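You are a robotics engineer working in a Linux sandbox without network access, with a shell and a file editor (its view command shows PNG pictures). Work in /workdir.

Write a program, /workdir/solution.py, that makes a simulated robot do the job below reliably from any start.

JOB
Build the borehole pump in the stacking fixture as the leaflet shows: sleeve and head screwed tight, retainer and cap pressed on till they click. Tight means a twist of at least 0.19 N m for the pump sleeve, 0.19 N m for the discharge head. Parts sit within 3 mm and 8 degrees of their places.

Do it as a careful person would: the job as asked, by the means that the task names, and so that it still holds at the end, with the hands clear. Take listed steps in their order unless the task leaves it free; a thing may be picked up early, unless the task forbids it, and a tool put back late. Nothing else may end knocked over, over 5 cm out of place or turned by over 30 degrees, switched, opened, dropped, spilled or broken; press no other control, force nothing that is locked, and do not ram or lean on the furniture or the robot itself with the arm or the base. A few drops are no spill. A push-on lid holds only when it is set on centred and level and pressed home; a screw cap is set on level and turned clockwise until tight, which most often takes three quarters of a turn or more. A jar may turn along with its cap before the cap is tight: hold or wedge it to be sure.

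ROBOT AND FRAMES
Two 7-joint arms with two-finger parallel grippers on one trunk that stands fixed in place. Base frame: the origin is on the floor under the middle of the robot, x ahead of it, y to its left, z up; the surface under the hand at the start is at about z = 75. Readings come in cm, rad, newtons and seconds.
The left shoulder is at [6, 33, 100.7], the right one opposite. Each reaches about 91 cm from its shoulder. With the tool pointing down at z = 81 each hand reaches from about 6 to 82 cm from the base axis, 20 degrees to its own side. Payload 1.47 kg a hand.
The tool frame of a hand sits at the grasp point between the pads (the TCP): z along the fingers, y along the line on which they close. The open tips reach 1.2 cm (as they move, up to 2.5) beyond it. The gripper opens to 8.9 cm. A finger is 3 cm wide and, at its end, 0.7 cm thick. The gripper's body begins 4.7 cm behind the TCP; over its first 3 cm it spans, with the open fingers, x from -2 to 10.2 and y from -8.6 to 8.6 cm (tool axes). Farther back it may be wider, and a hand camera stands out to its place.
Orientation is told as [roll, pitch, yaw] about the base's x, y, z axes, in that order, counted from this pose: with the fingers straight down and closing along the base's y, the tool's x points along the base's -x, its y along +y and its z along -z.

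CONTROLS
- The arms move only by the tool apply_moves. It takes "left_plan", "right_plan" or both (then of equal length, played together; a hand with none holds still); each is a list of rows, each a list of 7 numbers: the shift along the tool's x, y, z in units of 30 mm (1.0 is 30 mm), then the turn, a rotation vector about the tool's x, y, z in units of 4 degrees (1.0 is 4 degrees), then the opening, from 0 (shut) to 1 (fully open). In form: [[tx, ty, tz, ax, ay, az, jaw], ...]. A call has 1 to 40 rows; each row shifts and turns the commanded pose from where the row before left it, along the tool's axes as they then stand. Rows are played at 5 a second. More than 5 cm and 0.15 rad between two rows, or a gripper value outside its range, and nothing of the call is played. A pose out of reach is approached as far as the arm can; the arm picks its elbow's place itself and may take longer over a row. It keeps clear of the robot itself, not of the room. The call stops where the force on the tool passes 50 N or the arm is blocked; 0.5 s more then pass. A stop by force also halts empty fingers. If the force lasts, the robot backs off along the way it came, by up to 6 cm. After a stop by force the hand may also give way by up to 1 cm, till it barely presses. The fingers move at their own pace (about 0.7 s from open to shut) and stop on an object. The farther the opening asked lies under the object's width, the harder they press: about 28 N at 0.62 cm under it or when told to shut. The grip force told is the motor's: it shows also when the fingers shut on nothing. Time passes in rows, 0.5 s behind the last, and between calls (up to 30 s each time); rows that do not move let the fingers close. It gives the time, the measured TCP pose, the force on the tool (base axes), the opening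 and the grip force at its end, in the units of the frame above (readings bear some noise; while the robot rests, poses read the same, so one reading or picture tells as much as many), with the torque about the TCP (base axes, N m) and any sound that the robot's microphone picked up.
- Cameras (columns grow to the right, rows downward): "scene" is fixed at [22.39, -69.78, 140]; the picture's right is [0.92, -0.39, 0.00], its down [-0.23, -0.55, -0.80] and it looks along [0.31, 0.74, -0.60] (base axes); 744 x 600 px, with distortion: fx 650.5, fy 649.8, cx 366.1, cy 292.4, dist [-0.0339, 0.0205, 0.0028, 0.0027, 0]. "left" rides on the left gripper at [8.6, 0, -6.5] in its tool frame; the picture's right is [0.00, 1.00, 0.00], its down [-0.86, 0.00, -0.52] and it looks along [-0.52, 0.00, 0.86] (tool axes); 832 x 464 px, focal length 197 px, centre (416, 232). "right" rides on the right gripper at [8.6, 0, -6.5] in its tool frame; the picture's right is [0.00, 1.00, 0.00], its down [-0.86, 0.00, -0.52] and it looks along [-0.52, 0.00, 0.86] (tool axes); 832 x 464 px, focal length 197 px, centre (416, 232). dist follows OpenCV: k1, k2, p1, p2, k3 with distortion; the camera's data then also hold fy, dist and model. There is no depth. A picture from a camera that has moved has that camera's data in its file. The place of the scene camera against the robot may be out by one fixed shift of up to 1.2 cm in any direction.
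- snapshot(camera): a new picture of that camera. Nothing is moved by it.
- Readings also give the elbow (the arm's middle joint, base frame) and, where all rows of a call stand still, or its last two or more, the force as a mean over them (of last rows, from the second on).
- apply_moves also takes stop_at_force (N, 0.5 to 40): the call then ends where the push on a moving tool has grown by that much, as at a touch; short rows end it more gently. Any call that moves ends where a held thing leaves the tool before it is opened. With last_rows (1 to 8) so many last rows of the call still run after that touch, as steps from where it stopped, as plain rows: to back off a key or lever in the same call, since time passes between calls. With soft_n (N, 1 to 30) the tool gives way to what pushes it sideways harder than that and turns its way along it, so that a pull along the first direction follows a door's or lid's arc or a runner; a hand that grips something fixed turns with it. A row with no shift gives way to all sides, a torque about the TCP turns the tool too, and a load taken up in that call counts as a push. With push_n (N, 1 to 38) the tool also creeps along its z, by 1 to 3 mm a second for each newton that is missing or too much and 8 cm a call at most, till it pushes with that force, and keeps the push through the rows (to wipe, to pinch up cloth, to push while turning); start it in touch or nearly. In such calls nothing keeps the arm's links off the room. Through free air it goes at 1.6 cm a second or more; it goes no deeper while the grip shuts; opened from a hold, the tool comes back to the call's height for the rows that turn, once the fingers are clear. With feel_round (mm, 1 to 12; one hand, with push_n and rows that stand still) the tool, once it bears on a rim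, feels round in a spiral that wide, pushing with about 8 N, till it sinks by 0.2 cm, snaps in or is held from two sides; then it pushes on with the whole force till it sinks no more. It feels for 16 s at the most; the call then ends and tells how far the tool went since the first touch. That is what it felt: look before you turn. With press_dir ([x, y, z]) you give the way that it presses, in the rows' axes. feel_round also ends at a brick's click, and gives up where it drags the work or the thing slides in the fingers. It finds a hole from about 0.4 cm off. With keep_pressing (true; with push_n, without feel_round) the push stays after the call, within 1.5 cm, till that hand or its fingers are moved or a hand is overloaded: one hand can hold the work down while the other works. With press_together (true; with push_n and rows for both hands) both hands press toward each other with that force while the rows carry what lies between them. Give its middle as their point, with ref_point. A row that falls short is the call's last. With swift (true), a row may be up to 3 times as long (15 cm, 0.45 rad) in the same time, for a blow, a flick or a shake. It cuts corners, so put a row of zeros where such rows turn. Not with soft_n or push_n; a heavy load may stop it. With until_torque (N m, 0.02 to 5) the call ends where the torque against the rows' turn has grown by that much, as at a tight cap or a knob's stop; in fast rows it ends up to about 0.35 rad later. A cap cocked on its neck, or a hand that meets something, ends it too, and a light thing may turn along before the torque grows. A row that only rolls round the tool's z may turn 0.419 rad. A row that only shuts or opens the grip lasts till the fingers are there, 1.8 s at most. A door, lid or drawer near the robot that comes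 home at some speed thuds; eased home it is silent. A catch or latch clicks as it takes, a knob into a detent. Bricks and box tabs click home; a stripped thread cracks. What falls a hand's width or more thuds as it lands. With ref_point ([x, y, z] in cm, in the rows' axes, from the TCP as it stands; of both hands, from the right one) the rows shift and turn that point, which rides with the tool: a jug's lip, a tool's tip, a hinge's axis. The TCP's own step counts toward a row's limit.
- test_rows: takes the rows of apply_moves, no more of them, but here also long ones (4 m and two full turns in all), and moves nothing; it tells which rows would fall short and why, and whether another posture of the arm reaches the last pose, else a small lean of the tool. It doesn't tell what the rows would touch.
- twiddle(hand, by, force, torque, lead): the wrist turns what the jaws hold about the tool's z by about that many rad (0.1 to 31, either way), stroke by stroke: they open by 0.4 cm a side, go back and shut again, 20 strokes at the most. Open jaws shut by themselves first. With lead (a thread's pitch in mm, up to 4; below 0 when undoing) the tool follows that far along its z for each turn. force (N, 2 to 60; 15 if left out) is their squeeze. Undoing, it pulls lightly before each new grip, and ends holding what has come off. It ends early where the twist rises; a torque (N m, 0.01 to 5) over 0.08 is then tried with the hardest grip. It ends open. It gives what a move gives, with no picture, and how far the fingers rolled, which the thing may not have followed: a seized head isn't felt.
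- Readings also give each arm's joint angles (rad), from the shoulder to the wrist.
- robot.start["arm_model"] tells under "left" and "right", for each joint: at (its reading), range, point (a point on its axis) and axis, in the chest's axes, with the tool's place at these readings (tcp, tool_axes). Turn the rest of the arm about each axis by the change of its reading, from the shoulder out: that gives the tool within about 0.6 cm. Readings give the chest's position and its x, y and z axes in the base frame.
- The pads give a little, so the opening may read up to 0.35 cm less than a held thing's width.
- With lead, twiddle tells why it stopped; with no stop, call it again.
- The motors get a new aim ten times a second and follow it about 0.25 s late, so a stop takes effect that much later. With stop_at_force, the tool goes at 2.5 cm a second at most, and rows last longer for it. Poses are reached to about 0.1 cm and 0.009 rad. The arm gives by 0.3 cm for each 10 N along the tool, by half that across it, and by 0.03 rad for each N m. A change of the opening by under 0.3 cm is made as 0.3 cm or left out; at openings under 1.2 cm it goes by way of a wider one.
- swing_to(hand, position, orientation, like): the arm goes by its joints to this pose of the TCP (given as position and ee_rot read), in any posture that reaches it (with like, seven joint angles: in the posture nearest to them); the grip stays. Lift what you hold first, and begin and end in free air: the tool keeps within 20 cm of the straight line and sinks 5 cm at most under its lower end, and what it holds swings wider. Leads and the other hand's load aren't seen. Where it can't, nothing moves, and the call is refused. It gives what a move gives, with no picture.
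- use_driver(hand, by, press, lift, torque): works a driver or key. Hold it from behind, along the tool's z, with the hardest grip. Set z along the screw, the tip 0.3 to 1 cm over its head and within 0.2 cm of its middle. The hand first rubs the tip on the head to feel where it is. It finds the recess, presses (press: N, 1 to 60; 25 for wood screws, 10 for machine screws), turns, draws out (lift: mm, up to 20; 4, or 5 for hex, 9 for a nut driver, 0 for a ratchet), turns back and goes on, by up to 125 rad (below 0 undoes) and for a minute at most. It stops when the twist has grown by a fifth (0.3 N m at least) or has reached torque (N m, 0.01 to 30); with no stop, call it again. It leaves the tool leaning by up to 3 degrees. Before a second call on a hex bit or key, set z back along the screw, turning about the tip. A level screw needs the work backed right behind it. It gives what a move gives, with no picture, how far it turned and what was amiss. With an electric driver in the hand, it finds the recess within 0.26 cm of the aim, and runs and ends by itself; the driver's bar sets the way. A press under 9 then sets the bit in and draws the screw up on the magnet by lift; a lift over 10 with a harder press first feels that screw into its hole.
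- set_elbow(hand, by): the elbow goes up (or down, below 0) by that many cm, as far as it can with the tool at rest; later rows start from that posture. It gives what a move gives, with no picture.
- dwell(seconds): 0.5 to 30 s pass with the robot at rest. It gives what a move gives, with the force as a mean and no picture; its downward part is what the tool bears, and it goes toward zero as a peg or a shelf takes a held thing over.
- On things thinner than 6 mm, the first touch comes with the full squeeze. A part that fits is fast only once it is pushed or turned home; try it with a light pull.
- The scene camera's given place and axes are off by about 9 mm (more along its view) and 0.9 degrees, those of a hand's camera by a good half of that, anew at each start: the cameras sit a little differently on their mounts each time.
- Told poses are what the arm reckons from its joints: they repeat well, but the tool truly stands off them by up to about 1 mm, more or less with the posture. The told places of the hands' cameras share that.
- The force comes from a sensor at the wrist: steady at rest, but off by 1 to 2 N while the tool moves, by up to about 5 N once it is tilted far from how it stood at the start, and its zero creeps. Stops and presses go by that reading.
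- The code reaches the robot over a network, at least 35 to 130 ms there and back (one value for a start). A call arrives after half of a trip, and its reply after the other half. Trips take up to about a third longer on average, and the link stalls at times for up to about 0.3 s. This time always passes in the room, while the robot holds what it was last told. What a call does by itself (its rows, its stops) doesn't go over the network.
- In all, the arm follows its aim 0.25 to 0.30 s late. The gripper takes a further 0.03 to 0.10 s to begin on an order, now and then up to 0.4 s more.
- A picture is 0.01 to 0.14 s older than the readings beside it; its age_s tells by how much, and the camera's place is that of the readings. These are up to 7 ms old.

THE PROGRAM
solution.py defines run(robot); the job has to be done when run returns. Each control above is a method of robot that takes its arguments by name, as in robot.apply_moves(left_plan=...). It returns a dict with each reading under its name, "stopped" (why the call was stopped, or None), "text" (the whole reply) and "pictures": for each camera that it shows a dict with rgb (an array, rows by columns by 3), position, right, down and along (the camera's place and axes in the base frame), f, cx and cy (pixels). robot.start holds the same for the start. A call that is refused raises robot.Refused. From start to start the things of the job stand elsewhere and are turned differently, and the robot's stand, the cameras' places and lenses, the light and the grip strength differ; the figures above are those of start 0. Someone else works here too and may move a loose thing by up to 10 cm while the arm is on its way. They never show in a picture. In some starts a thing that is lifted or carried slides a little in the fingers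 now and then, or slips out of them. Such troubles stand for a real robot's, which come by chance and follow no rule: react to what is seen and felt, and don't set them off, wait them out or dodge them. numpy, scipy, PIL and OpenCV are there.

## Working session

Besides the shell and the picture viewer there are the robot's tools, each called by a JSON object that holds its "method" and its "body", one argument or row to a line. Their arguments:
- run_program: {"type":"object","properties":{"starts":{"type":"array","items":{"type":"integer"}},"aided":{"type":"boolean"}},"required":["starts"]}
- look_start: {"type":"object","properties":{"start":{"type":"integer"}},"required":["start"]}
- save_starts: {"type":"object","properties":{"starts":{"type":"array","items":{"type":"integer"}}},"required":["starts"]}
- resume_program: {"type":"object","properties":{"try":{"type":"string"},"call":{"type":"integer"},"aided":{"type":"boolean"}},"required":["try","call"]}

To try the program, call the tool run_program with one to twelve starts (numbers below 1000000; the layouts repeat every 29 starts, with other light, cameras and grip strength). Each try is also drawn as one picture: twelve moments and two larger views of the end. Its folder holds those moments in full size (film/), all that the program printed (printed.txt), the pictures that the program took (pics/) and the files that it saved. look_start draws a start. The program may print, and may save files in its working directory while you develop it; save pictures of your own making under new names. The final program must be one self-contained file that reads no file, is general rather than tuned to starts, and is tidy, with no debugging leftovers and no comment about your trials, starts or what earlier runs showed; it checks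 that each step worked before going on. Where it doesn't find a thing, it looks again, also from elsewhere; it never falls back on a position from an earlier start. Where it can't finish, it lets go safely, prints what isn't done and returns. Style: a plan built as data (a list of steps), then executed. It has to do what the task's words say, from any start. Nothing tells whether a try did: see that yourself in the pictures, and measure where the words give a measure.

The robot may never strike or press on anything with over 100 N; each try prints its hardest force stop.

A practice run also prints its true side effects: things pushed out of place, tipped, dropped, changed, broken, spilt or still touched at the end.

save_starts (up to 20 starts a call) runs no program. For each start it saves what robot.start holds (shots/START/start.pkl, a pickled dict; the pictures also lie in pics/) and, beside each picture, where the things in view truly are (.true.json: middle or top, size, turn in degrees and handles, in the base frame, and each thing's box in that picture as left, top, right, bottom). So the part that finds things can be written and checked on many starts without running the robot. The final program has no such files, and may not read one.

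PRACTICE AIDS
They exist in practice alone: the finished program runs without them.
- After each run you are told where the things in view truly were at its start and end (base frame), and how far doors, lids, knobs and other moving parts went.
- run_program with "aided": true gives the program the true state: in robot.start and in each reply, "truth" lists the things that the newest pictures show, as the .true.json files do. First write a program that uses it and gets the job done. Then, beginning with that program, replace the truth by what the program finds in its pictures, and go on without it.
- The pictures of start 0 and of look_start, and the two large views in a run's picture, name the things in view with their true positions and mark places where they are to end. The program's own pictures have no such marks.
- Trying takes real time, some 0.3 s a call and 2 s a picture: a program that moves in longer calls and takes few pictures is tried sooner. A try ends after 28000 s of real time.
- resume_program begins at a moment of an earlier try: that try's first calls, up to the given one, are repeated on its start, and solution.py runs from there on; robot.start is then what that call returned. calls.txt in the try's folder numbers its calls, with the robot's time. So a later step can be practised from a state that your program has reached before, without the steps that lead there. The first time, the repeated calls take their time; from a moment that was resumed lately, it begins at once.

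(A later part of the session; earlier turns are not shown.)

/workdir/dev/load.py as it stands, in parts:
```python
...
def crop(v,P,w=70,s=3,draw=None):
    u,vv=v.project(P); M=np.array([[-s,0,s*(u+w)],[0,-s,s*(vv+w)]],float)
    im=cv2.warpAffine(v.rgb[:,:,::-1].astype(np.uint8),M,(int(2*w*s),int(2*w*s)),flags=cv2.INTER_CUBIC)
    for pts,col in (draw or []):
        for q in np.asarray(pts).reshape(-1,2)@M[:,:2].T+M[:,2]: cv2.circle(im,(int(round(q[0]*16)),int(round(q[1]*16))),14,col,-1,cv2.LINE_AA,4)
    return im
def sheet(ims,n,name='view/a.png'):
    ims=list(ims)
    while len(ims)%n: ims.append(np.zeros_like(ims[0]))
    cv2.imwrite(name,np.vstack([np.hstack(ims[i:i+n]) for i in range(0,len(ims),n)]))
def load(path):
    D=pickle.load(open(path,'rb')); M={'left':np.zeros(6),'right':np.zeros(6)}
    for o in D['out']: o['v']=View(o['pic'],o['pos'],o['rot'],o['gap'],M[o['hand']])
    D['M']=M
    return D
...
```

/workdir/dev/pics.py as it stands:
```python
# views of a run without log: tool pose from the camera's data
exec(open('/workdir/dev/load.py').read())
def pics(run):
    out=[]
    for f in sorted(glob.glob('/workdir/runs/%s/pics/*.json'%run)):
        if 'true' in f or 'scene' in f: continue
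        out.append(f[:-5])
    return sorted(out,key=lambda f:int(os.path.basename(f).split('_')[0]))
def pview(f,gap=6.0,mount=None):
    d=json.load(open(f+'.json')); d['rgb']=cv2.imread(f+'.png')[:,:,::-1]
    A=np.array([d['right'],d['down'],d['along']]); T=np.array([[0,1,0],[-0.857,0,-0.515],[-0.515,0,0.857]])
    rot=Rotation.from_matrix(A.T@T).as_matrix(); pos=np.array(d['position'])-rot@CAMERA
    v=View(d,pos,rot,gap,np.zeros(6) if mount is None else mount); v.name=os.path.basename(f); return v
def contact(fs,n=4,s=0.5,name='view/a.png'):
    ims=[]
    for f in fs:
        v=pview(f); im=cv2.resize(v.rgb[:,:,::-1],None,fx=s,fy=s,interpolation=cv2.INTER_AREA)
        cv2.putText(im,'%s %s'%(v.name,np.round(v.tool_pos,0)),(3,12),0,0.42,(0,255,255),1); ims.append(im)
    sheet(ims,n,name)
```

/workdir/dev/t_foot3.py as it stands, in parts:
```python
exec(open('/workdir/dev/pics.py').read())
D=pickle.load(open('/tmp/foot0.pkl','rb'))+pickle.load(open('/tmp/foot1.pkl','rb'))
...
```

{"method": "run_program", "body": {
  "starts": [146,147,148,149,150,151,152,153,154,155]
}}

```text
start 146: the program ran to its end; ended at 956 s after 420 calls; force stops 0; side effects: none; picture: runs/033_start146/film.png
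truly, at the start (base frame, cm): intake housing middle [42.6, 30.3, 77.8], turned 177.0 degrees; pump shaft middle [55.8, 34.3, 82.5], turned -83.0 degrees; stage impeller middle [34.1, 30.2, 76.2], turned -68.0 degrees; stage diffuser middle [39.8, 21.4, 76.2], turned -22.0 degrees; stage impeller middle [34.5, 52.3, 76.2], turned -45.0 degrees; stage diffuser middle [52.9, 3.8, 76.2], turned 91.0 degrees; stage impeller middle [36.3, 14.1, 76.2], turned 22.0 degrees; stage diffuser middle [62.0, 0.0, 76.2], turned 60.0 degrees; stage impeller middle [56.3, 59.6, 76.2], turned -35.0 degrees; stage diffuser middle [54.6, -9.6, 76.2], turned 172.0 degrees; top bearing middle [40.6, 40.7, 75.8], turned 166.0 degrees; valve poppet middle [44.6, -10.3, 76.8], turned 50.0 degrees; pump sleeve middle [60.9, 22.8, 77.7], turned -43.0 degrees; discharge head middle [66.5, -17.1, 77.5], turned -48.0 degrees; valve retainer middle [35.2, -9.0, 75.9], turned 124.0 degrees; outlet cap middle [38.2, -25.0, 75.6], turned -163.0 degrees
truly, at the end (base frame, cm): intake housing middle [53.0, 15.0, 78.8], turned 151.0 degrees; valve poppet middle [53.0, 15.0, 96.5], turned 34.0 degrees; pump sleeve middle [53.0, 15.0, 87.3], turned 152.0 degrees; discharge head middle [53.0, 15.0, 95.0], turned -8.0 degrees; valve retainer middle [53.0, 15.0, 97.8], turned 175.0 degrees; outlet cap middle [53.0, 15.0, 98.4], turned -118.0 degrees; shaft block middle [55.8, 34.5, 76.2], turned -83.0 degrees
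The pump is built.

start 147: the program ran to its end; ended at 1048 s after 527 calls; force stops 0; side effects: none; picture: runs/033_start147/film.png
truly, at the start (base frame, cm): intake housing middle [59.1, 33.3, 77.8], turned -41.0 degrees; pump shaft middle [52.9, 20.9, 82.5], turned -72.0 degrees; stage impeller middle [24.5, 23.3, 76.2], turned 98.0 degrees; stage diffuser middle [38.2, -7.5, 76.2], turned -111.0 degrees; stage impeller middle [19.3, 36.0, 76.2], turned -51.0 degrees; stage diffuser middle [29.4, -6.9, 76.2], turned 99.0 degrees; stage impeller middle [37.9, 33.6, 76.2], turned 37.0 degrees; stage diffuser middle [33.7, -17.5, 76.2], turned -128.0 degrees; stage impeller middle [45.6, 36.9, 76.2], turned 165.0 degrees; stage diffuser middle [20.7, -2.0, 76.2], turned 92.0 degrees; top bearing middle [25.2, 12.4, 75.8], turned 75.0 degrees; valve poppet middle [59.2, -33.7, 76.8], turned -79.0 degrees; pump sleeve middle [38.5, 17.5, 77.7], turned 6.0 degrees; discharge head middle [28.6, 3.6, 77.5], turned -124.0 degrees; valve retainer middle [44.2, -18.3, 75.9], turned 53.0 degrees; outlet cap middle [46.3, -10.0, 75.6], turned -123.0 degrees
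truly, at the end (base frame, cm): intake housing middle [43.0, 5.0, 78.8], turned -90.0 degrees; pump shaft middle [43.0, 5.0, 85.9], turned -92.0 degrees; stage diffuser middle [43.1, 5.1, 90.0], turned 74.0 degrees; top bearing middle [43.0, 5.0, 92.0], turned 57.0 degrees; pump sleeve middle [43.0, 5.0, 87.3], turned -153.0 degrees; discharge head middle [43.0, 5.0, 95.0], turned -105.0 degrees; valve retainer middle [43.0, 5.0, 97.8], turned 82.0 degrees; outlet cap middle [43.0, 5.0, 98.4], turned -121.0 degrees
Setback: the fingers met something on their way down to the diffuser.
Setback: the poppet does not come to rest on its seat.
The pump is built.

start 148: the program ran to its end; ended at 1000 s after 412 calls; force stops 0; side effects: none; picture: runs/033_start148/film.png
truly, at the start (base frame, cm): intake housing middle [21.3, 14.6, 77.8], turned 107.0 degrees; pump shaft middle [43.7, 19.8, 82.5], turned -122.0 degrees; stage impeller middle [37.4, 40.8, 76.2], turned -70.0 degrees; stage diffuser middle [47.7, -21.8, 76.2], turned 172.0 degrees; stage impeller middle [34.3, 26.0, 76.2], turned -104.0 degrees; stage diffuser middle [28.7, -3.8, 76.2], turned 175.0 degrees; stage impeller middle [51.9, 2.5, 76.2], turned -112.0 degrees; stage diffuser middle [39.1, -12.3, 76.2], turned -81.0 degrees; stage impeller middle [33.2, 7.7, 76.2], turned 175.0 degrees; stage diffuser middle [35.2, -23.5, 76.2], turned 148.0 degrees; top bearing middle [32.6, 16.9, 75.8], turned -49.0 degrees; valve poppet middle [32.3, -37.2, 76.8], turned 0.0 degrees; pump sleeve middle [43.9, -39.2, 77.7], turned 58.0 degrees; discharge head middle [58.6, -33.3, 77.5], turned -7.0 degrees; valve retainer middle [25.6, -11.4, 75.9], turned 179.0 degrees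; outlet cap middle [26.8, -43.9, 75.6], turned 117.0 degrees
truly, at the end (base frame, cm): intake housing middle [43.0, 0.0, 78.8], turned 90.0 degrees; valve poppet middle [43.0, 0.1, 96.5], turned 165.0 degrees; pump sleeve middle [43.0, 0.0, 87.3], turned -15.0 degrees; discharge head middle [43.0, 0.0, 95.0], turned 33.0 degrees; valve retainer middle [43.0, 0.0, 97.8], turned -166.0 degrees; outlet cap middle [43.0, 0.0, 98.4], turned 132.0 degrees; shaft block middle [43.7, 19.8, 76.2], turned -122.0 degrees
The pump is built.

start 149: the program ran to its end; ended at 935 s after 396 calls; force stops 0; side effects: none; picture: runs/033_start149/film.png
truly, at the start (base frame, cm): intake housing middle [62.2, -4.7, 77.8], turned 1.0 degrees; pump shaft middle [62.8, 31.9, 82.5], turned -83.0 degrees; stage impeller middle [54.6, 42.3, 76.2], turned 90.0 degrees; stage diffuser middle [46.2, -23.3, 76.2], turned -58.0 degrees; stage impeller middle [73.8, 35.1, 76.2], turned -7.0 degrees; stage diffuser middle [68.0, -18.0, 76.2], turned -67.0 degrees; stage impeller middle [41.6, 32.7, 76.2], turned 95.0 degrees; stage diffuser middle [71.3, 14.0, 76.2], turned 95.0 degrees; stage impeller middle [43.4, 49.9, 76.2], turned -56.0 degrees; stage diffuser middle [43.0, 1.0, 76.2], turned 95.0 degrees; top bearing middle [46.8, 13.8, 75.8], turned -125.0 degrees; valve poppet middle [58.7, -34.6, 76.8], turned -130.0 degrees; pump sleeve middle [60.0, 20.6, 77.7], turned 7.0 degrees; discharge head middle [49.0, -9.3, 77.5], turned 76.0 degrees; valve retainer middle [55.8, -18.3, 75.9], turned 57.0 degrees; outlet cap middle [87.1, -18.5, 75.6], turned 128.0 degrees
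truly, at the end (base frame, cm): intake housing middle [63.0, 10.0, 78.8], turned 31.0 degrees; valve poppet middle [63.0, 10.0, 96.5], turned -100.0 degrees; pump sleeve middle [63.0, 10.0, 87.3], turned 147.0 degrees; discharge head middle [63.0, 10.0, 95.0], turned 109.0 degrees; valve retainer middle [63.0, 10.0, 97.8], turned 87.0 degrees; outlet cap middle [63.0, 10.0, 98.4], turned 107.0 degrees; shaft block middle [62.7, 31.8, 76.2], turned -83.0 degrees
Setback: the impeller has been moved.
The pump is built.

start 150: the program ran to its end; ended at 1106 s after 503 calls; force stops 0; side effects: none; picture: runs/033_start150/film.png
truly, at the start (base frame, cm): intake housing middle [42.5, 27.5, 77.8], turned -157.0 degrees; pump shaft middle [70.5, 25.2, 82.5], turned -73.0 degrees; stage impeller middle [71.6, 41.2, 76.2], turned 58.0 degrees; stage diffuser middle [70.9, -15.5, 76.2], turned -75.0 degrees; stage impeller middle [56.2, 42.8, 76.2], turned 143.0 degrees; stage diffuser middle [52.9, -28.4, 76.2], turned 168.0 degrees; stage impeller middle [54.4, 27.7, 76.2], turned -57.0 degrees; stage diffuser middle [57.4, -13.5, 76.2], turned 54.0 degrees; stage impeller middle [58.0, 36.0, 76.2], turned -177.0 degrees; stage diffuser middle [51.1, -0.6, 76.2], turned 137.0 degrees; top bearing middle [62.0, 21.1, 75.8], turned 66.0 degrees; valve poppet middle [44.1, -10.0, 76.8], turned 124.0 degrees; pump sleeve middle [48.1, 11.9, 77.7], turned 51.0 degrees; discharge head middle [66.9, -40.2, 77.5], turned 112.0 degrees; valve retainer middle [81.1, -30.2, 75.9], turned -152.0 degrees; outlet cap middle [69.1, -25.6, 75.6], turned 164.0 degrees
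truly, at the end (base frame, cm): intake housing middle [63.0, 5.0, 78.8], turned -149.0 degrees; valve poppet middle [63.0, 5.0, 96.5], turned 139.0 degrees; pump sleeve middle [63.0, 5.0, 87.3], turned -155.0 degrees; discharge head middle [63.0, 5.0, 95.0], turned 121.0 degrees; valve retainer middle [63.0, 5.0, 97.8], turned -139.0 degrees; outlet cap middle [63.0, 5.0, 98.4], turned -165.0 degrees; shaft block middle [70.5, 25.2, 76.2], turned -73.0 degrees
Setback: the head slipped out of the fingers.
Setback: the sleeve slipped out of the fingers.
The pump is built.

start 151: the program ran to its end; ended at 1146 s after 525 calls; force stops 0; side effects: none; picture: runs/033_start151/film.png
truly, at the start (base frame, cm): intake housing middle [41.6, -9.7, 77.8], turned 111.0 degrees; pump shaft middle [56.5, 16.6, 82.5], turned -84.0 degrees; stage impeller middle [59.6, 36.3, 76.2], turned -59.0 degrees; stage diffuser middle [43.0, -25.6, 76.2], turned 68.0 degrees; stage impeller middle [73.7, 24.2, 76.2], turned 120.0 degrees; stage diffuser middle [46.0, 11.2, 76.2], turned -10.0 degrees; stage impeller middle [46.1, 30.6, 76.2], turned -143.0 degrees; stage diffuser middle [53.4, -33.6, 76.2], turned 95.0 degrees; stage impeller middle [60.8, 9.0, 76.2], turned -13.0 degrees; stage diffuser middle [32.8, -20.7, 76.2], turned -6.0 degrees; top bearing middle [61.7, -0.4, 75.8], turned -179.0 degrees; valve poppet middle [53.3, -41.9, 76.8], turned -93.0 degrees; pump sleeve middle [56.2, -11.8, 77.7], turned 58.0 degrees; discharge head middle [58.3, -24.8, 77.5], turned -58.0 degrees; valve retainer middle [36.6, -32.8, 75.9], turned 23.0 degrees; outlet cap middle [64.8, -37.8, 75.6], turned -79.0 degrees
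truly, at the end (base frame, cm): intake housing middle [53.0, 0.0, 78.8], turned 151.0 degrees; pump shaft middle [53.0, 0.0, 85.9], turned -84.0 degrees; stage diffuser middle [53.0, 0.0, 85.2], turned 24.0 degrees; stage impeller middle [53.0, 0.0, 90.0], turned -149.0 degrees; stage diffuser middle [53.1, 0.0, 82.8], turned 51.0 degrees; stage diffuser middle [52.9, 0.0, 87.6], turned 129.0 degrees; stage diffuser middle [53.0, 0.0, 90.0], turned 25.0 degrees; top bearing middle [53.0, 0.0, 92.0], turned -177.0 degrees; pump sleeve middle [53.0, 0.0, 87.3], turned 168.0 degrees; discharge head middle [53.0, 0.0, 95.0], turned -32.0 degrees; valve retainer middle [53.0, 0.0, 97.8], turned 54.0 degrees; outlet cap middle [53.0, 0.0, 98.4], turned -49.0 degrees
Setback: the impeller slipped out of the fingers.
Setback: the impeller does not come to rest on its seat.
Setback: the impeller slipped out of the fingers.
Setback: the fingers met something on their way down to the bearing.
The pump is built.

start 152: the program ran to its end; ended at 914 s after 392 calls; force stops 0; side effects: none; picture: runs/033_start152/film.png
truly, at the start (base frame, cm): intake housing middle [32.7, -4.6, 77.8], turned 148.0 degrees; pump shaft middle [51.9, 15.7, 82.5], turned -103.0 degrees; stage impeller middle [35.6, 17.1, 76.2], turned 146.0 degrees; stage diffuser middle [33.1, -14.3, 76.2], turned -178.0 degrees; stage impeller middle [28.0, 2.9, 76.2], turned 180.0 degrees; stage diffuser middle [28.9, -21.0, 76.2], turned 95.0 degrees; stage impeller middle [28.0, 11.8, 76.2], turned 120.0 degrees; stage diffuser middle [24.5, -9.7, 76.2], turned -9.0 degrees; stage impeller middle [40.4, 31.9, 76.2], turned 14.0 degrees; stage diffuser middle [54.2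, -43.7, 76.2], turned -120.0 degrees; top bearing middle [32.7, 33.6, 75.8], turned 110.0 degrees; valve poppet middle [32.1, -39.6, 76.8], turned 66.0 degrees; pump sleeve middle [50.1, -8.7, 77.7], turned 118.0 degrees; discharge head middle [46.4, -17.4, 77.5], turned -91.0 degrees; valve retainer middle [53.0, -32.9, 75.9], turned -154.0 degrees; outlet cap middle [30.6, -30.2, 75.6], turned 54.0 degrees
truly, at the end (base frame, cm): intake housing middle [43.0, 0.0, 78.8], turned 150.0 degrees; pump shaft middle [43.0, 0.0, 85.9], turned -162.0 degrees; stage diffuser middle [43.1, 0.1, 87.6], turned -163.0 degrees; stage diffuser middle [43.0, 0.0, 90.0], turned 111.0 degrees; stage diffuser middle [43.1, 0.0, 85.2], turned 54.0 degrees; stage impeller middle [43.0, 0.0, 90.0], turned -44.0 degrees; stage diffuser middle [42.9, 0.0, 82.8], turned -74.0 degrees; top bearing middle [43.0, 0.0, 92.0], turned -55.0 degrees; valve poppet middle [43.0, 0.1, 96.5], turned 125.0 degrees; pump sleeve middle [43.0, 0.0, 87.3], turned -43.0 degrees; discharge head middle [43.0, 0.0, 95.0], turned -71.0 degrees; valve retainer middle [43.0, 0.0, 97.8], turned -108.0 degrees; outlet cap middle [43.0, 0.0, 98.4], turned -65.0 degrees
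Setback: the fingers met something on their way down to the impeller.
Setback: the diffuser has been moved.
The pump is built.

start 153: the program ran to its end; ended at 982 s after 423 calls; force stops 0; side effects: none; picture: runs/033_start153/film.png
truly, at the start (base frame, cm): intake housing middle [41.0, 48.2, 77.8], turned 103.0 degrees; pump shaft middle [55.2, 32.6, 82.5], turned -59.0 degrees; stage impeller middle [54.2, 45.6, 76.2], turned -75.0 degrees; stage diffuser middle [54.2, 24.1, 76.2], turned -98.0 degrees; stage impeller middle [65.0, 35.6, 76.2], turned 67.0 degrees; stage diffuser middle [57.9, -28.0, 76.2], turned -93.0 degrees; stage impeller middle [34.0, 28.8, 76.2], turned 66.0 degrees; stage diffuser middle [33.2, -10.7, 76.2], turned 133.0 degrees; stage impeller middle [42.9, 35.5, 76.2], turned 59.0 degrees; stage diffuser middle [54.4, -2.2, 76.2], turned 42.0 degrees; top bearing middle [34.6, 40.5, 75.8], turned 87.0 degrees; valve poppet middle [42.9, -34.8, 76.8], turned -95.0 degrees; pump sleeve middle [46.7, -15.2, 77.7], turned 164.0 degrees; discharge head middle [36.9, 10.8, 77.5], turned -166.0 degrees; valve retainer middle [61.4, -11.2, 75.9], turned 29.0 degrees; outlet cap middle [62.4, 19.5, 75.6], turned 32.0 degrees
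truly, at the end (base frame, cm): intake housing middle [53.0, 10.0, 78.8], turned 31.0 degrees; valve poppet middle [53.0, 10.0, 96.5], turned -51.0 degrees; pump sleeve middle [53.0, 10.0, 87.3], turned 38.0 degrees; discharge head middle [53.0, 10.0, 95.0], turned -172.0 degrees; valve retainer middle [53.0, 10.0, 97.8], turned 59.0 degrees; outlet cap middle [53.0, 10.0, 98.4], turned -42.0 degrees; shaft block middle [55.1, 32.6, 76.2], turned -59.0 degrees
Setback: the diffuser slipped out of the fingers.
The pump is built.

start 154: the program ran to its end; ended at 921 s after 396 calls; force stops 0; side effects: none; picture: runs/033_start154/film.png
truly, at the start (base frame, cm): intake housing middle [29.4, 2.2, 77.8], turned -107.0 degrees; pump shaft middle [55.4, 13.4, 82.5], turned -86.0 degrees; stage impeller middle [64.6, 20.7, 76.2], turned 9.0 degrees; stage diffuser middle [40.6, 10.9, 76.2], turned 40.0 degrees; stage impeller middle [36.9, 22.0, 76.2], turned 148.0 degrees; stage diffuser middle [55.9, -36.4, 76.2], turned -135.0 degrees; stage impeller middle [27.3, 27.5, 76.2], turned 11.0 degrees; stage diffuser middle [30.0, -15.5, 76.2], turned 164.0 degrees; stage impeller middle [41.4, 37.8, 76.2], turned -157.0 degrees; stage diffuser middle [57.9, -3.4, 76.2], turned 91.0 degrees; top bearing middle [31.7, 13.1, 75.8], turned 169.0 degrees; valve poppet middle [53.9, -18.7, 76.8], turned 49.0 degrees; pump sleeve middle [39.5, -2.5, 77.7], turned 97.0 degrees; discharge head middle [45.0, -14.7, 77.5], turned 76.0 degrees; valve retainer middle [31.9, -26.0, 75.9], turned 23.0 degrees; outlet cap middle [43.6, -33.0, 75.6], turned 0.0 degrees
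truly, at the end (base frame, cm): intake housing middle [48.0, 0.0, 78.8], turned -90.0 degrees; valve poppet middle [48.0, 0.0, 96.5], turned 79.0 degrees; pump sleeve middle [48.0, 0.0, 87.3], turned 47.0 degrees; discharge head middle [48.0, 0.0, 95.0], turned 100.0 degrees; valve retainer middle [48.0, 0.0, 97.8], turned 34.0 degrees; outlet cap middle [48.0, 0.0, 98.4], turned 45.0 degrees
Setback: the impeller has been moved.
The pump is built.

start 155: the program ran to its end; ended at 950 s after 400 calls; force stops 0; side effects: none; picture: runs/033_start155/film.png
truly, at the start (base frame, cm): intake housing middle [34.4, 32.2, 77.8], turned 156.0 degrees; pump shaft middle [47.5, 28.3, 82.5], turned -130.0 degrees; stage impeller middle [24.3, 31.1, 76.2], turned 22.0 degrees; stage diffuser middle [48.8, -31.4, 76.2], turned -156.0 degrees; stage impeller middle [21.8, 50.7, 76.2], turned -98.0 degrees; stage diffuser middle [40.5, 2.0, 76.2], turned -59.0 degrees; stage impeller middle [30.2, 41.0, 76.2], turned 80.0 degrees; stage diffuser middle [31.3, 22.6, 76.2], turned -2.0 degrees; stage impeller middle [42.4, 61.6, 76.2], turned 25.0 degrees; stage diffuser middle [30.3, -19.2, 76.2], turned 56.0 degrees; top bearing middle [45.1, 47.1, 75.8], turned 116.0 degrees; valve poppet middle [27.8, 11.8, 76.8], turned -104.0 degrees; pump sleeve middle [26.4, -4.6, 77.7], turned -71.0 degrees; discharge head middle [40.9, -16.1, 77.5], turned 90.0 degrees; valve retainer middle [52.0, 0.7, 75.9], turned -107.0 degrees; outlet cap middle [49.3, -16.3, 75.6], turned -20.0 degrees
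truly, at the end (base frame, cm): intake housing middle [43.0, 15.0, 78.8], turned -90.0 degrees; valve poppet middle [43.0, 15.1, 96.5], turned -107.0 degrees; pump sleeve middle [43.0, 15.0, 87.3], turned -172.0 degrees; discharge head middle [43.0, 15.0, 95.0], turned 122.0 degrees; valve retainer middle [43.0, 15.0, 97.8], turned -77.0 degrees; outlet cap middle [43.0, 15.0, 98.4], turned 10.0 degrees; shaft block middle [47.5, 28.2, 76.2], turned -130.0 degrees
The pump is built.
```

```bash
cd /workdir; cat > /tmp/a.py <<'E'
exec(open('/workdir/dev/pics.py').read())
ims=[]
for s in range(146,156):
    im=cv2.imread('runs/033_start%d/film.png'%s)[600:1000,70:570]; im=cv2.resize(im,None,fx=0.74,fy=0.74,interpolation=cv2.INTER_AREA); cv2.putText(im,str(s),(3,16),0,0.6,(0,255,255),2); ims.append(im)
sheet(ims,4,'view/end033.png')
ims=[]
for s in range(146,156):
    fs=pics('033_start%d'%s); T=[]
    F={146:(53,15),147:(43,5),148:(43,0),149:(63,10),150:(63,5),151:(53,0),152:(43,0),153:(53,10),154:(48,0),155:(43,15)}[s]
    P=np.r_[F,98.0]
    near=[f for f in fs[-16:] if np.linalg.norm(np.array(json.load(open(f+'.json'))['position'])-P)<20]
    for f in near[-3:]:
        v=pview(f); im=crop(v,P,60,1.2); cv2.putText(im,'%d %s'%(s,v.name),(2,10),0,0.36,(0,255,255),1); ims.append(im)
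sheet(ims,9,'view/pop033.png')
E
python3 /tmp/a.py
```

```text
(no output)
```

View /workdir/view/end033.png

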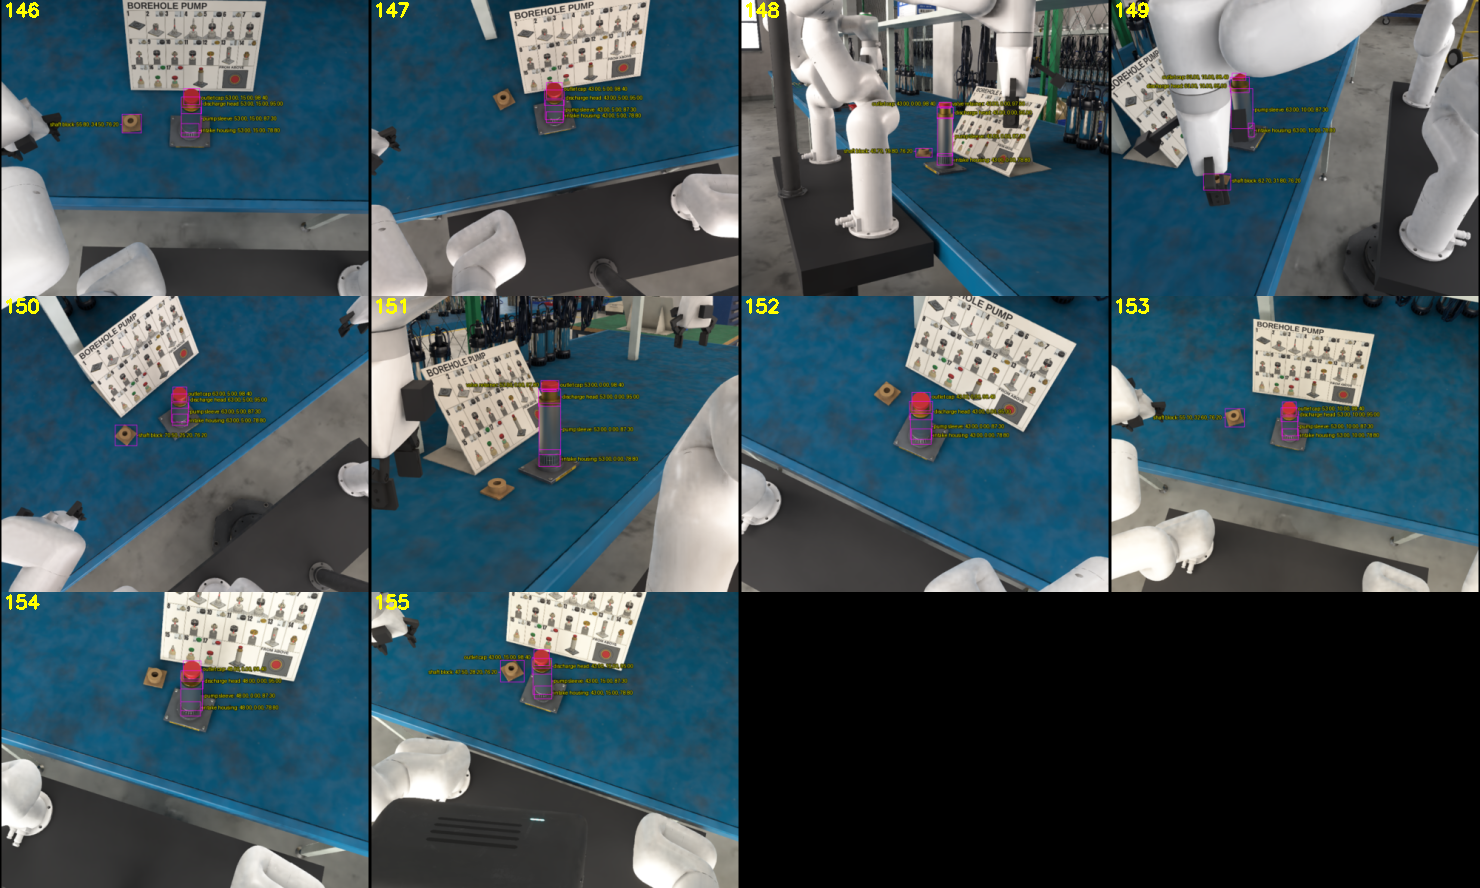

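View /workdir/view/pop033.png

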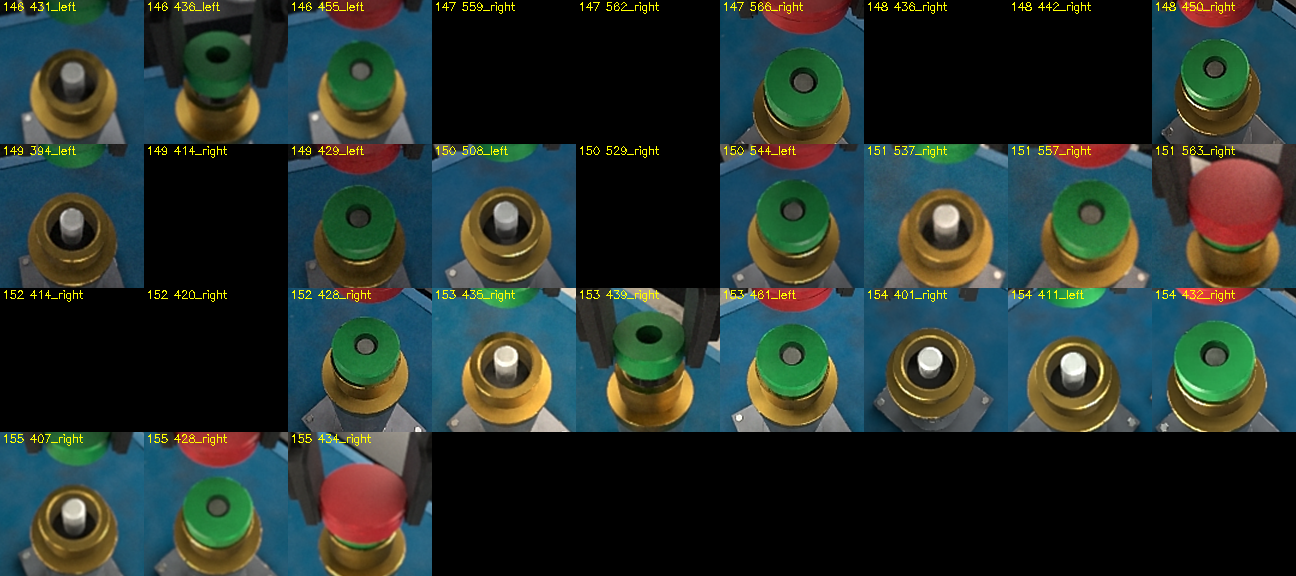

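{"method": "run_program", "body": {
  "starts": [156,157,158,159,160,161,162,163,164,165]
}}

```text
start 156: the program ran to its end; ended at 893 s after 392 calls; force stops 0; side effects: none; picture: runs/034_start156/film.png
truly, at the start (base frame, cm): intake housing middle [47.3, -10.2, 77.8], turned -179.0 degrees; pump shaft middle [51.5, 14.2, 82.5], turned -100.0 degrees; stage impeller middle [28.1, 19.5, 76.2], turned 7.0 degrees; stage diffuser middle [43.4, -29.7, 76.2], turned -14.0 degrees; stage impeller middle [70.5, 29.9, 76.2], turned 3.0 degrees; stage diffuser middle [29.1, -6.8, 76.2], turned -87.0 degrees; stage impeller middle [46.7, 33.3, 76.2], turned 59.0 degrees; stage diffuser middle [53.3, -18.5, 76.2], turned 34.0 degrees; stage impeller middle [40.2, 25.5, 76.2], turned 7.0 degrees; stage diffuser middle [41.9, -39.1, 76.2], turned 171.0 degrees; top bearing middle [47.4, 24.2, 75.8], turned -161.0 degrees; valve poppet middle [58.7, -26.3, 76.8], turned -100.0 degrees; pump sleeve middle [33.8, -17.4, 77.7], turned 27.0 degrees; discharge head middle [57.1, 5.7, 77.5], turned 83.0 degrees; valve retainer middle [52.4, -39.3, 75.9], turned 57.0 degrees; outlet cap middle [30.7, -30.5, 75.6], turned -40.0 degrees
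truly, at the end (base frame, cm): intake housing middle [48.0, 0.0, 78.8], turned -149.0 degrees; pump sleeve middle [48.0, 0.0, 87.3], turned -90.0 degrees; discharge head middle [48.0, 0.0, 95.0], turned 92.0 degrees; valve retainer middle [48.0, 0.0, 97.8], turned 118.0 degrees; outlet cap middle [48.0, 0.0, 98.4], turned -11.0 degrees
Setback: the head has been moved.
The pump is built.

start 157: the program ran to its end; ended at 956 s after 433 calls; force stops 0; side effects: none; picture: runs/034_start157/film.png
truly, at the start (base frame, cm): intake housing middle [64.2, 28.7, 77.8], turned 59.0 degrees; pump shaft middle [68.1, 12.1, 82.5], turned -91.0 degrees; stage impeller middle [53.4, 27.0, 76.2], turned 61.0 degrees; stage diffuser middle [50.0, -47.7, 76.2], turned -84.0 degrees; stage impeller middle [49.9, 2.8, 76.2], turned -131.0 degrees; stage diffuser middle [40.9, -5.6, 76.2], turned 150.0 degrees; stage impeller middle [40.4, 17.6, 76.2], turned 66.0 degrees; stage diffuser middle [49.5, -26.7, 76.2], turned 93.0 degrees; stage impeller middle [52.3, 39.7, 76.2], turned 159.0 degrees; stage diffuser middle [62.1, -11.8, 76.2], turned -26.0 degrees; top bearing middle [52.1, 12.9, 75.8], turned 90.0 degrees; valve poppet middle [52.1, -36.0, 76.8], turned 108.0 degrees; pump sleeve middle [49.0, -15.9, 77.7], turned 171.0 degrees; discharge head middle [75.8, -36.1, 77.5], turned -29.0 degrees; valve retainer middle [64.1, -40.0, 75.9], turned 128.0 degrees; outlet cap middle [60.2, -26.3, 75.6], turned -78.0 degrees
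truly, at the end (base frame, cm): intake housing middle [58.0, 0.0, 78.8], turned 32.0 degrees; pump shaft middle [58.0, 0.0, 85.9], turned -147.0 degrees; stage impeller middle [58.0, 0.0, 90.0], turned 33.0 degrees; stage diffuser middle [58.1, 0.0, 85.2], turned -37.0 degrees; stage diffuser middle [58.1, 0.0, 82.8], turned -118.0 degrees; stage diffuser middle [58.0, 0.0, 87.6], turned 95.0 degrees; stage diffuser middle [58.1, 0.0, 90.0], turned -39.0 degrees; top bearing middle [58.0, 0.0, 92.0], turned 93.0 degrees; valve poppet middle [58.0, 0.0, 96.5], turned 137.0 degrees; pump sleeve middle [58.0, 0.0, 87.3], turned 31.0 degrees; discharge head middle [58.0, 0.0, 95.0], turned 0.0 degrees; outlet cap middle [58.0, 0.0, 98.4], turned -49.0 degrees
Setback: the shaft does not come to rest on its seat.
Setback: the impeller slipped out of the fingers.
The pump is built.

start 158: the program ran to its end; ended at 869 s after 370 calls; force stops 0; side effects: none; picture: runs/034_start158/film.png
truly, at the start (base frame, cm): intake housing middle [46.6, 9.4, 77.8], turned 27.0 degrees; pump shaft middle [67.0, 24.8, 82.5], turned -113.0 degrees; stage impeller middle [70.4, 37.8, 76.2], turned -56.0 degrees; stage diffuser middle [63.9, -18.1, 76.2], turned 108.0 degrees; stage impeller middle [54.9, 27.3, 76.2], turned 61.0 degrees; stage diffuser middle [49.8, -4.6, 76.2], turned 75.0 degrees; stage impeller middle [41.1, 23.6, 76.2], turned -19.0 degrees; stage diffuser middle [47.2, -28.2, 76.2], turned 83.0 degrees; stage impeller middle [55.5, 37.9, 76.2], turned -79.0 degrees; stage diffuser middle [39.1, -16.3, 76.2], turned 128.0 degrees; top bearing middle [37.4, 38.4, 75.8], turned -95.0 degrees; valve poppet middle [80.3, -22.8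, 76.8], turned -37.0 degrees; pump sleeve middle [55.3, -19.6, 77.7], turned -91.0 degrees; discharge head middle [64.4, -8.9, 77.5], turned -165.0 degrees; valve retainer middle [66.4, -35.1, 75.9], turned 44.0 degrees; outlet cap middle [68.7, -0.5, 75.6], turned -12.0 degrees
truly, at the end (base frame, cm): intake housing middle [58.0, 5.0, 78.8], turned 30.0 degrees; pump shaft middle [58.0, 5.0, 85.9], turned -151.0 degrees; stage diffuser middle [58.0, 5.0, 90.0], turned 139.0 degrees; stage impeller middle [58.0, 5.0, 90.0], turned 29.0 degrees; stage diffuser middle [58.0, 4.9, 85.2], turned 0.0 degrees; stage diffuser middle [58.0, 5.0, 82.8], turned 113.0 degrees; stage diffuser middle [58.0, 5.1, 87.6], turned 128.0 degrees; top bearing middle [58.0, 5.0, 92.0], turned -140.0 degrees; pump sleeve middle [58.0, 5.0, 87.3], turned 38.0 degrees; discharge head middle [58.0, 5.0, 95.0], turned -161.0 degrees; outlet cap middle [58.0, 5.0, 98.4], turned 48.0 degrees
Setback: the impeller has been moved.
Setback: the impeller has been moved.
Setback: the right hand was stopped on its way: it fell short.
The pump is built.

start 159: the program ran to its end; ended at 854 s after 381 calls; force stops 0; side effects: none; picture: runs/034_start159/film.png
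truly, at the start (base frame, cm): intake housing middle [56.4, 42.6, 77.8], turned 22.0 degrees; pump shaft middle [47.7, 20.8, 82.5], turned -65.0 degrees; stage impeller middle [34.8, 27.4, 76.2], turned 152.0 degrees; stage diffuser middle [32.2, 2.5, 76.2], turned 51.0 degrees; stage impeller middle [41.6, 42.7, 76.2], turned 21.0 degrees; stage diffuser middle [47.4, -33.6, 76.2], turned 102.0 degrees; stage impeller middle [49.9, 51.3, 76.2], turned -157.0 degrees; stage diffuser middle [35.9, -8.6, 76.2], turned -89.0 degrees; stage impeller middle [33.8, 12.0, 76.2], turned -171.0 degrees; stage diffuser middle [41.2, 9.4, 76.2], turned -122.0 degrees; top bearing middle [52.1, 31.4, 75.8], turned 39.0 degrees; valve poppet middle [46.1, -2.9, 76.8], turned -71.0 degrees; pump sleeve middle [56.8, -13.4, 77.7], turned 91.0 degrees; discharge head middle [56.5, -3.3, 77.5], turned -172.0 degrees; valve retainer middle [49.8, -16.7, 75.9], turned 43.0 degrees; outlet cap middle [61.6, -29.5, 75.6], turned 153.0 degrees
truly, at the end (base frame, cm): intake housing middle [53.0, 10.0, 78.8], turned -28.0 degrees; pump shaft middle [53.0, 10.1, 85.9], turned -87.0 degrees; stage impeller middle [53.0, 10.1, 90.0], turned 153.0 degrees; stage diffuser middle [53.0, 10.1, 90.0], turned 38.0 degrees; stage diffuser middle [53.0, 10.1, 87.6], turned 149.0 degrees; stage diffuser middle [53.0, 10.1, 85.2], turned -147.0 degrees; stage diffuser middle [53.0, 10.0, 82.8], turned -180.0 degrees; top bearing middle [53.0, 10.1, 92.0], turned 16.0 degrees; valve poppet middle [53.0, 10.1, 96.5], turned -58.0 degrees; pump sleeve middle [53.0, 10.0, 87.3], turned 47.0 degrees; discharge head middle [53.0, 10.0, 95.0], turned -162.0 degrees; valve retainer middle [53.0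, 10.0, 97.8], turned 77.0 degrees; shaft block middle [47.6, 20.9, 76.2], turned -65.0 degrees
Setback: the retainer slipped out of the fingers.
The pump is built.

start 160: the program ran to its end; ended at 1088 s after 438 calls; force stops 0; side effects: none; picture: runs/034_start160/film.png
truly, at the start (base frame, cm): intake housing middle [43.0, 33.7, 77.8], turned 140.0 degrees; pump shaft middle [39.9, 19.2, 82.5], turned -103.0 degrees; stage impeller middle [32.3, 21.6, 76.2], turned 175.0 degrees; stage diffuser middle [25.7, 5.0, 76.2], turned 180.0 degrees; stage impeller middle [24.8, 41.8, 76.2], turned 97.0 degrees; stage diffuser middle [27.9, -26.7, 76.2], turned -9.0 degrees; stage impeller middle [27.0, 11.9, 76.2], turned 174.0 degrees; stage diffuser middle [24.0, -17.8, 76.2], turned 71.0 degrees; stage impeller middle [33.5, 8.3, 76.2], turned 59.0 degrees; stage diffuser middle [44.4, -12.3, 76.2], turned 158.0 degrees; top bearing middle [28.5, 28.5, 75.8], turned 175.0 degrees; valve poppet middle [21.7, -30.3, 76.8], turned -165.0 degrees; pump sleeve middle [28.8, -6.8, 77.7], turned -115.0 degrees; discharge head middle [29.7, -37.0, 77.5], turned 64.0 degrees; valve retainer middle [42.2, -24.3, 75.9], turned 142.0 degrees; outlet cap middle [50.5, -38.7, 75.6], turned -65.0 degrees
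truly, at the end (base frame, cm): intake housing middle [43.0, 0.0, 78.8], turned 91.0 degrees; valve poppet middle [43.1, 0.1, 96.5], turned -19.0 degrees; pump sleeve middle [43.0, 0.0, 87.3], turned 99.0 degrees; discharge head middle [43.0, 0.0, 95.0], turned -29.0 degrees; valve retainer middle [43.0, 0.0, 97.8], turned 171.0 degrees; outlet cap middle [43.0, 0.0, 98.4], turned -21.0 degrees; shaft block middle [39.8, 19.1, 76.2], turned -103.0 degrees
Setback: the fingers did not close on the poppet.
Setback: the right hand was stopped on its way: it fell short.
Setback: the right hand was stopped on its way: it fell short.
Setback: the right hand was stopped on its way: it fell short.
Setback: the right hand was stopped on its way: it fell short.
Setback: the right hand was stopped on its way: it fell short.
Setback: the right hand was stopped on its way: it fell short.
Setback: the right hand was stopped on its way: it fell short.
Setback: the right hand was stopped on its way: it fell short.
The pump is built.

start 161: the program ran to its end; ended at 911 s after 388 calls; force stops 0; side effects: none; picture: runs/034_start161/film.png
truly, at the start (base frame, cm): intake housing middle [27.2, 27.2, 77.8], turned -88.0 degrees; pump shaft middle [48.2, 16.4, 82.5], turned -128.0 degrees; stage impeller middle [53.7, 30.5, 76.2], turned -168.0 degrees; stage diffuser middle [52.5, -33.8, 76.2], turned 8.0 degrees; stage impeller middle [39.6, 16.4, 76.2], turned 78.0 degrees; stage diffuser middle [50.1, -16.9, 76.2], turned 6.0 degrees; stage impeller middle [30.2, -5.1, 76.2], turned 163.0 degrees; stage diffuser middle [45.6, -25.4, 76.2], turned 55.0 degrees; stage impeller middle [37.9, 44.6, 76.2], turned -178.0 degrees; stage diffuser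 middle [33.6, -23.8, 76.2], turned -141.0 degrees; top bearing middle [35.4, 27.7, 75.8], turned -135.0 degrees; valve poppet middle [40.2, -46.8, 76.8], turned 177.0 degrees; pump sleeve middle [30.4, 5.4, 77.7], turned -29.0 degrees; discharge head middle [33.2, -41.9, 77.5], turned -151.0 degrees; valve retainer middle [37.6, -11.9, 75.9], turned -155.0 degrees; outlet cap middle [29.3, -12.2, 75.6], turned 145.0 degrees
truly, at the end (base frame, cm): intake housing middle [43.0, 0.0, 78.8], turned -149.0 degrees; pump shaft middle [43.0, 0.0, 85.9], turned -167.0 degrees; stage diffuser middle [43.0, 0.0, 90.0], turned 175.0 degrees; stage impeller middle [43.0, 0.0, 90.0], turned 135.0 degrees; top bearing middle [43.0, 0.0, 92.0], turned -87.0 degrees; pump sleeve middle [43.0, 0.0, 87.3], turned 61.0 degrees; discharge head middle [43.0, 0.0, 95.0], turned -50.0 degrees; valve retainer middle [43.0, 0.0, 97.8], turned -141.0 degrees; outlet cap middle [43.0, 0.0, 98.4], turned 146.0 degrees
The pump is built.

start 162: the program ran to its end; ended at 862 s after 382 calls; force stops 0; side effects: none; picture: runs/034_start162/film.png
truly, at the start (base frame, cm): intake housing middle [35.9, 22.5, 77.8], turned -94.0 degrees; pump shaft middle [65.5, 29.1, 82.5], turned -100.0 degrees; stage impeller middle [41.0, 30.2, 76.2], turned -105.0 degrees; stage diffuser middle [54.3, 24.1, 76.2], turned -125.0 degrees; stage impeller middle [39.1, 5.0, 76.2], turned 135.0 degrees; stage diffuser middle [59.3, -3.2, 76.2], turned 122.0 degrees; stage impeller middle [55.3, 55.0, 76.2], turned -107.0 degrees; stage diffuser middle [48.8, -10.5, 76.2], turned 164.0 degrees; stage impeller middle [61.8, 40.4, 76.2], turned 85.0 degrees; stage diffuser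 middle [50.2, -1.1, 76.2], turned -68.0 degrees; top bearing middle [77.6, 39.1, 75.8], turned 83.0 degrees; valve poppet middle [43.0, -24.0, 76.8], turned 101.0 degrees; pump sleeve middle [67.7, 16.6, 77.7], turned -84.0 degrees; discharge head middle [45.2, 19.5, 77.5], turned 40.0 degrees; valve retainer middle [64.7, -20.9, 75.9], turned -108.0 degrees; outlet cap middle [40.8, -13.9, 75.6], turned 90.0 degrees
truly, at the end (base frame, cm): intake housing middle [58.0, 10.0, 78.8], turned -89.0 degrees; pump sleeve middle [58.0, 10.0, 87.3], turned 117.0 degrees; discharge head middle [58.0, 10.0, 95.0], turned 28.0 degrees; valve retainer middle [58.0, 10.0, 97.8], turned -75.0 degrees; outlet cap middle [58.0, 10.0, 98.4], turned 122.0 degrees; shaft block middle [65.4, 29.1, 76.2], turned -100.0 degrees
Setback: the impeller has been moved.
The pump is built.

start 163: the program ran to its end; ended at 1331 s after 625 calls; force stops 0; side effects: none; picture: runs/034_start163/film.png
truly, at the start (base frame, cm): intake housing middle [36.7, 33.8, 77.8], turned 47.0 degrees; pump shaft middle [55.0, 14.9, 82.5], turned -90.0 degrees; stage impeller middle [39.1, 20.6, 76.2], turned 56.0 degrees; stage diffuser middle [42.4, -16.3, 76.2], turned 133.0 degrees; stage impeller middle [48.9, 38.9, 76.2], turned -36.0 degrees; stage diffuser middle [59.1, -35.4, 76.2], turned 162.0 degrees; stage impeller middle [30.8, 24.6, 76.2], turned -168.0 degrees; stage diffuser middle [28.8, 6.4, 76.2], turned 154.0 degrees; stage impeller middle [46.3, 14.9, 76.2], turned 117.0 degrees; stage diffuser middle [30.2, -30.9, 76.2], turned -44.0 degrees; top bearing middle [56.2, 28.3, 75.8], turned -60.0 degrees; valve poppet middle [29.0, -10.7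, 76.8], turned -91.0 degrees; pump sleeve middle [41.9, -41.3, 77.7], turned -90.0 degrees; discharge head middle [49.4, -24.3, 77.5], turned 7.0 degrees; valve retainer middle [49.6, -13.5, 75.9], turned -79.0 degrees; outlet cap middle [37.9, 6.9, 75.6], turned -155.0 degrees
truly, at the end (base frame, cm): intake housing middle [48.0, 0.0, 78.8], turned 32.0 degrees; pump shaft middle [48.0, 0.0, 85.9], turned -139.0 degrees; stage diffuser middle [48.0, 0.0, 85.2], turned -136.0 degrees; stage impeller middle [48.0, 0.1, 90.0], turned -20.0 degrees; stage diffuser middle [48.0, 0.0, 87.6], turned -153.0 degrees; stage diffuser middle [48.1, 0.0, 82.8], turned 79.0 degrees; stage diffuser middle [47.9, 0.0, 90.0], turned 139.0 degrees; top bearing middle [48.0, 0.1, 92.0], turned -104.0 degrees; valve poppet middle [48.0, 0.0, 96.5], turned -94.0 degrees; pump sleeve middle [48.0, 0.0, 87.3], turned -64.0 degrees; discharge head middle [48.0, 0.0, 95.0], turned 50.0 degrees; valve retainer middle [48.0, 0.0, 97.8], turned -61.0 degrees; outlet cap middle [48.0, 0.0, 98.4], turned -152.0 degrees
Setback: the impeller slipped out of the fingers.
Setback: the impeller does not come to rest on its seat.
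The pump is built.

start 164: the program ran to its end; ended at 843 s after 357 calls; force stops 0; side effects: none; picture: runs/034_start164/film.png
truly, at the start (base frame, cm): intake housing middle [42.7, 37.2, 77.8], turned 133.0 degrees; pump shaft middle [64.0, 17.8, 82.5], turned -74.0 degrees; stage impeller middle [49.0, 28.6, 76.2], turned 122.0 degrees; stage diffuser middle [45.1, 0.8, 76.2], turned 40.0 degrees; stage impeller middle [44.9, 16.5, 76.2], turned 177.0 degrees; stage diffuser middle [61.7, -7.9, 76.2], turned -78.0 degrees; stage impeller middle [43.8, 9.3, 76.2], turned 37.0 degrees; stage diffuser middle [59.3, -33.1, 76.2], turned -79.0 degrees; stage impeller middle [57.1, 34.3, 76.2], turned 143.0 degrees; stage diffuser middle [54.0, -24.0, 76.2], turned -81.0 degrees; top bearing middle [71.0, 33.3, 75.8], turned 101.0 degrees; valve poppet middle [43.8, -18.2, 76.8], turned -4.0 degrees; pump sleeve middle [73.4, -22.7, 77.7], turned 151.0 degrees; discharge head middle [48.1, -34.5, 77.5], turned -9.0 degrees; valve retainer middle [46.7, -6.9, 75.9], turned -47.0 degrees; outlet cap middle [38.3, -32.8, 75.6], turned -161.0 degrees
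truly, at the end (base frame, cm): intake housing middle [58.0, 5.0, 78.8], turned 91.0 degrees; pump shaft middle [58.0, 5.1, 85.9], turned -87.0 degrees; stage diffuser middle [58.0, 5.0, 82.8], turned 56.0 degrees; stage impeller middle [58.0, 5.0, 90.0], turned 154.0 degrees; stage diffuser middle [58.0, 5.1, 90.0], turned -78.0 degrees; stage diffuser middle [58.0, 5.1, 87.6], turned -48.0 degrees; stage diffuser middle [58.0, 5.1, 85.2], turned -49.0 degrees; top bearing middle [58.0, 5.1, 92.0], turned 73.0 degrees; valve poppet middle [58.0, 5.1, 96.5], turned 12.0 degrees; pump sleeve middle [58.0, 5.0, 87.3], turned 63.0 degrees; discharge head middle [58.0, 5.0, 95.0], turned 28.0 degrees; valve retainer middle [58.0, 5.0, 97.8], turned -47.0 degrees; outlet cap middle [58.0, 5.0, 98.4], turned -131.0 degrees
The pump is built.

start 165: the program ran to its end; ended at 1035 s after 434 calls; force stops 0; side effects: none; picture: runs/034_start165/film.png
truly, at the start (base frame, cm): intake housing middle [41.0, 24.7, 77.8], turned -154.0 degrees; pump shaft middle [60.4, 27.6, 82.5], turned -74.0 degrees; stage impeller middle [53.1, 36.8, 76.2], turned -21.0 degrees; stage diffuser middle [53.1, -22.1, 76.2], turned 84.0 degrees; stage impeller middle [69.5, 37.0, 76.2], turned -20.0 degrees; stage diffuser middle [66.5, 6.6, 76.2], turned -148.0 degrees; stage impeller middle [45.5, 40.6, 76.2], turned -169.0 degrees; stage diffuser middle [70.3, -32.5, 76.2], turned 86.0 degrees; stage impeller middle [49.8, 55.0, 76.2], turned -164.0 degrees; stage diffuser middle [60.2, -5.1, 76.2], turned -1.0 degrees; top bearing middle [66.7, 51.7, 75.8], turned -72.0 degrees; valve poppet middle [47.2, 4.9, 76.8], turned 14.0 degrees; pump sleeve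 middle [67.9, 16.2, 77.7], turned 85.0 degrees; discharge head middle [60.3, -35.2, 77.5], turned -146.0 degrees; valve retainer middle [44.8, -0.7, 75.9], turned -158.0 degrees; outlet cap middle [42.7, -26.9, 75.6], turned -166.0 degrees
truly, at the end (base frame, cm): intake housing middle [58.0, 10.0, 78.8], turned -150.0 degrees; valve poppet middle [58.0, 10.0, 96.5], turned 13.0 degrees; pump sleeve middle [58.0, 10.0, 87.3], turned 64.0 degrees; discharge head middle [58.0, 10.0, 95.0], turned -117.0 degrees; valve retainer middle [58.0, 10.0, 97.8], turned -143.0 degrees; outlet cap middle [58.0, 10.0, 98.4], turned -135.0 degrees; shaft block middle [60.3, 27.6, 76.2], turned -74.0 degrees
The pump is built.
```

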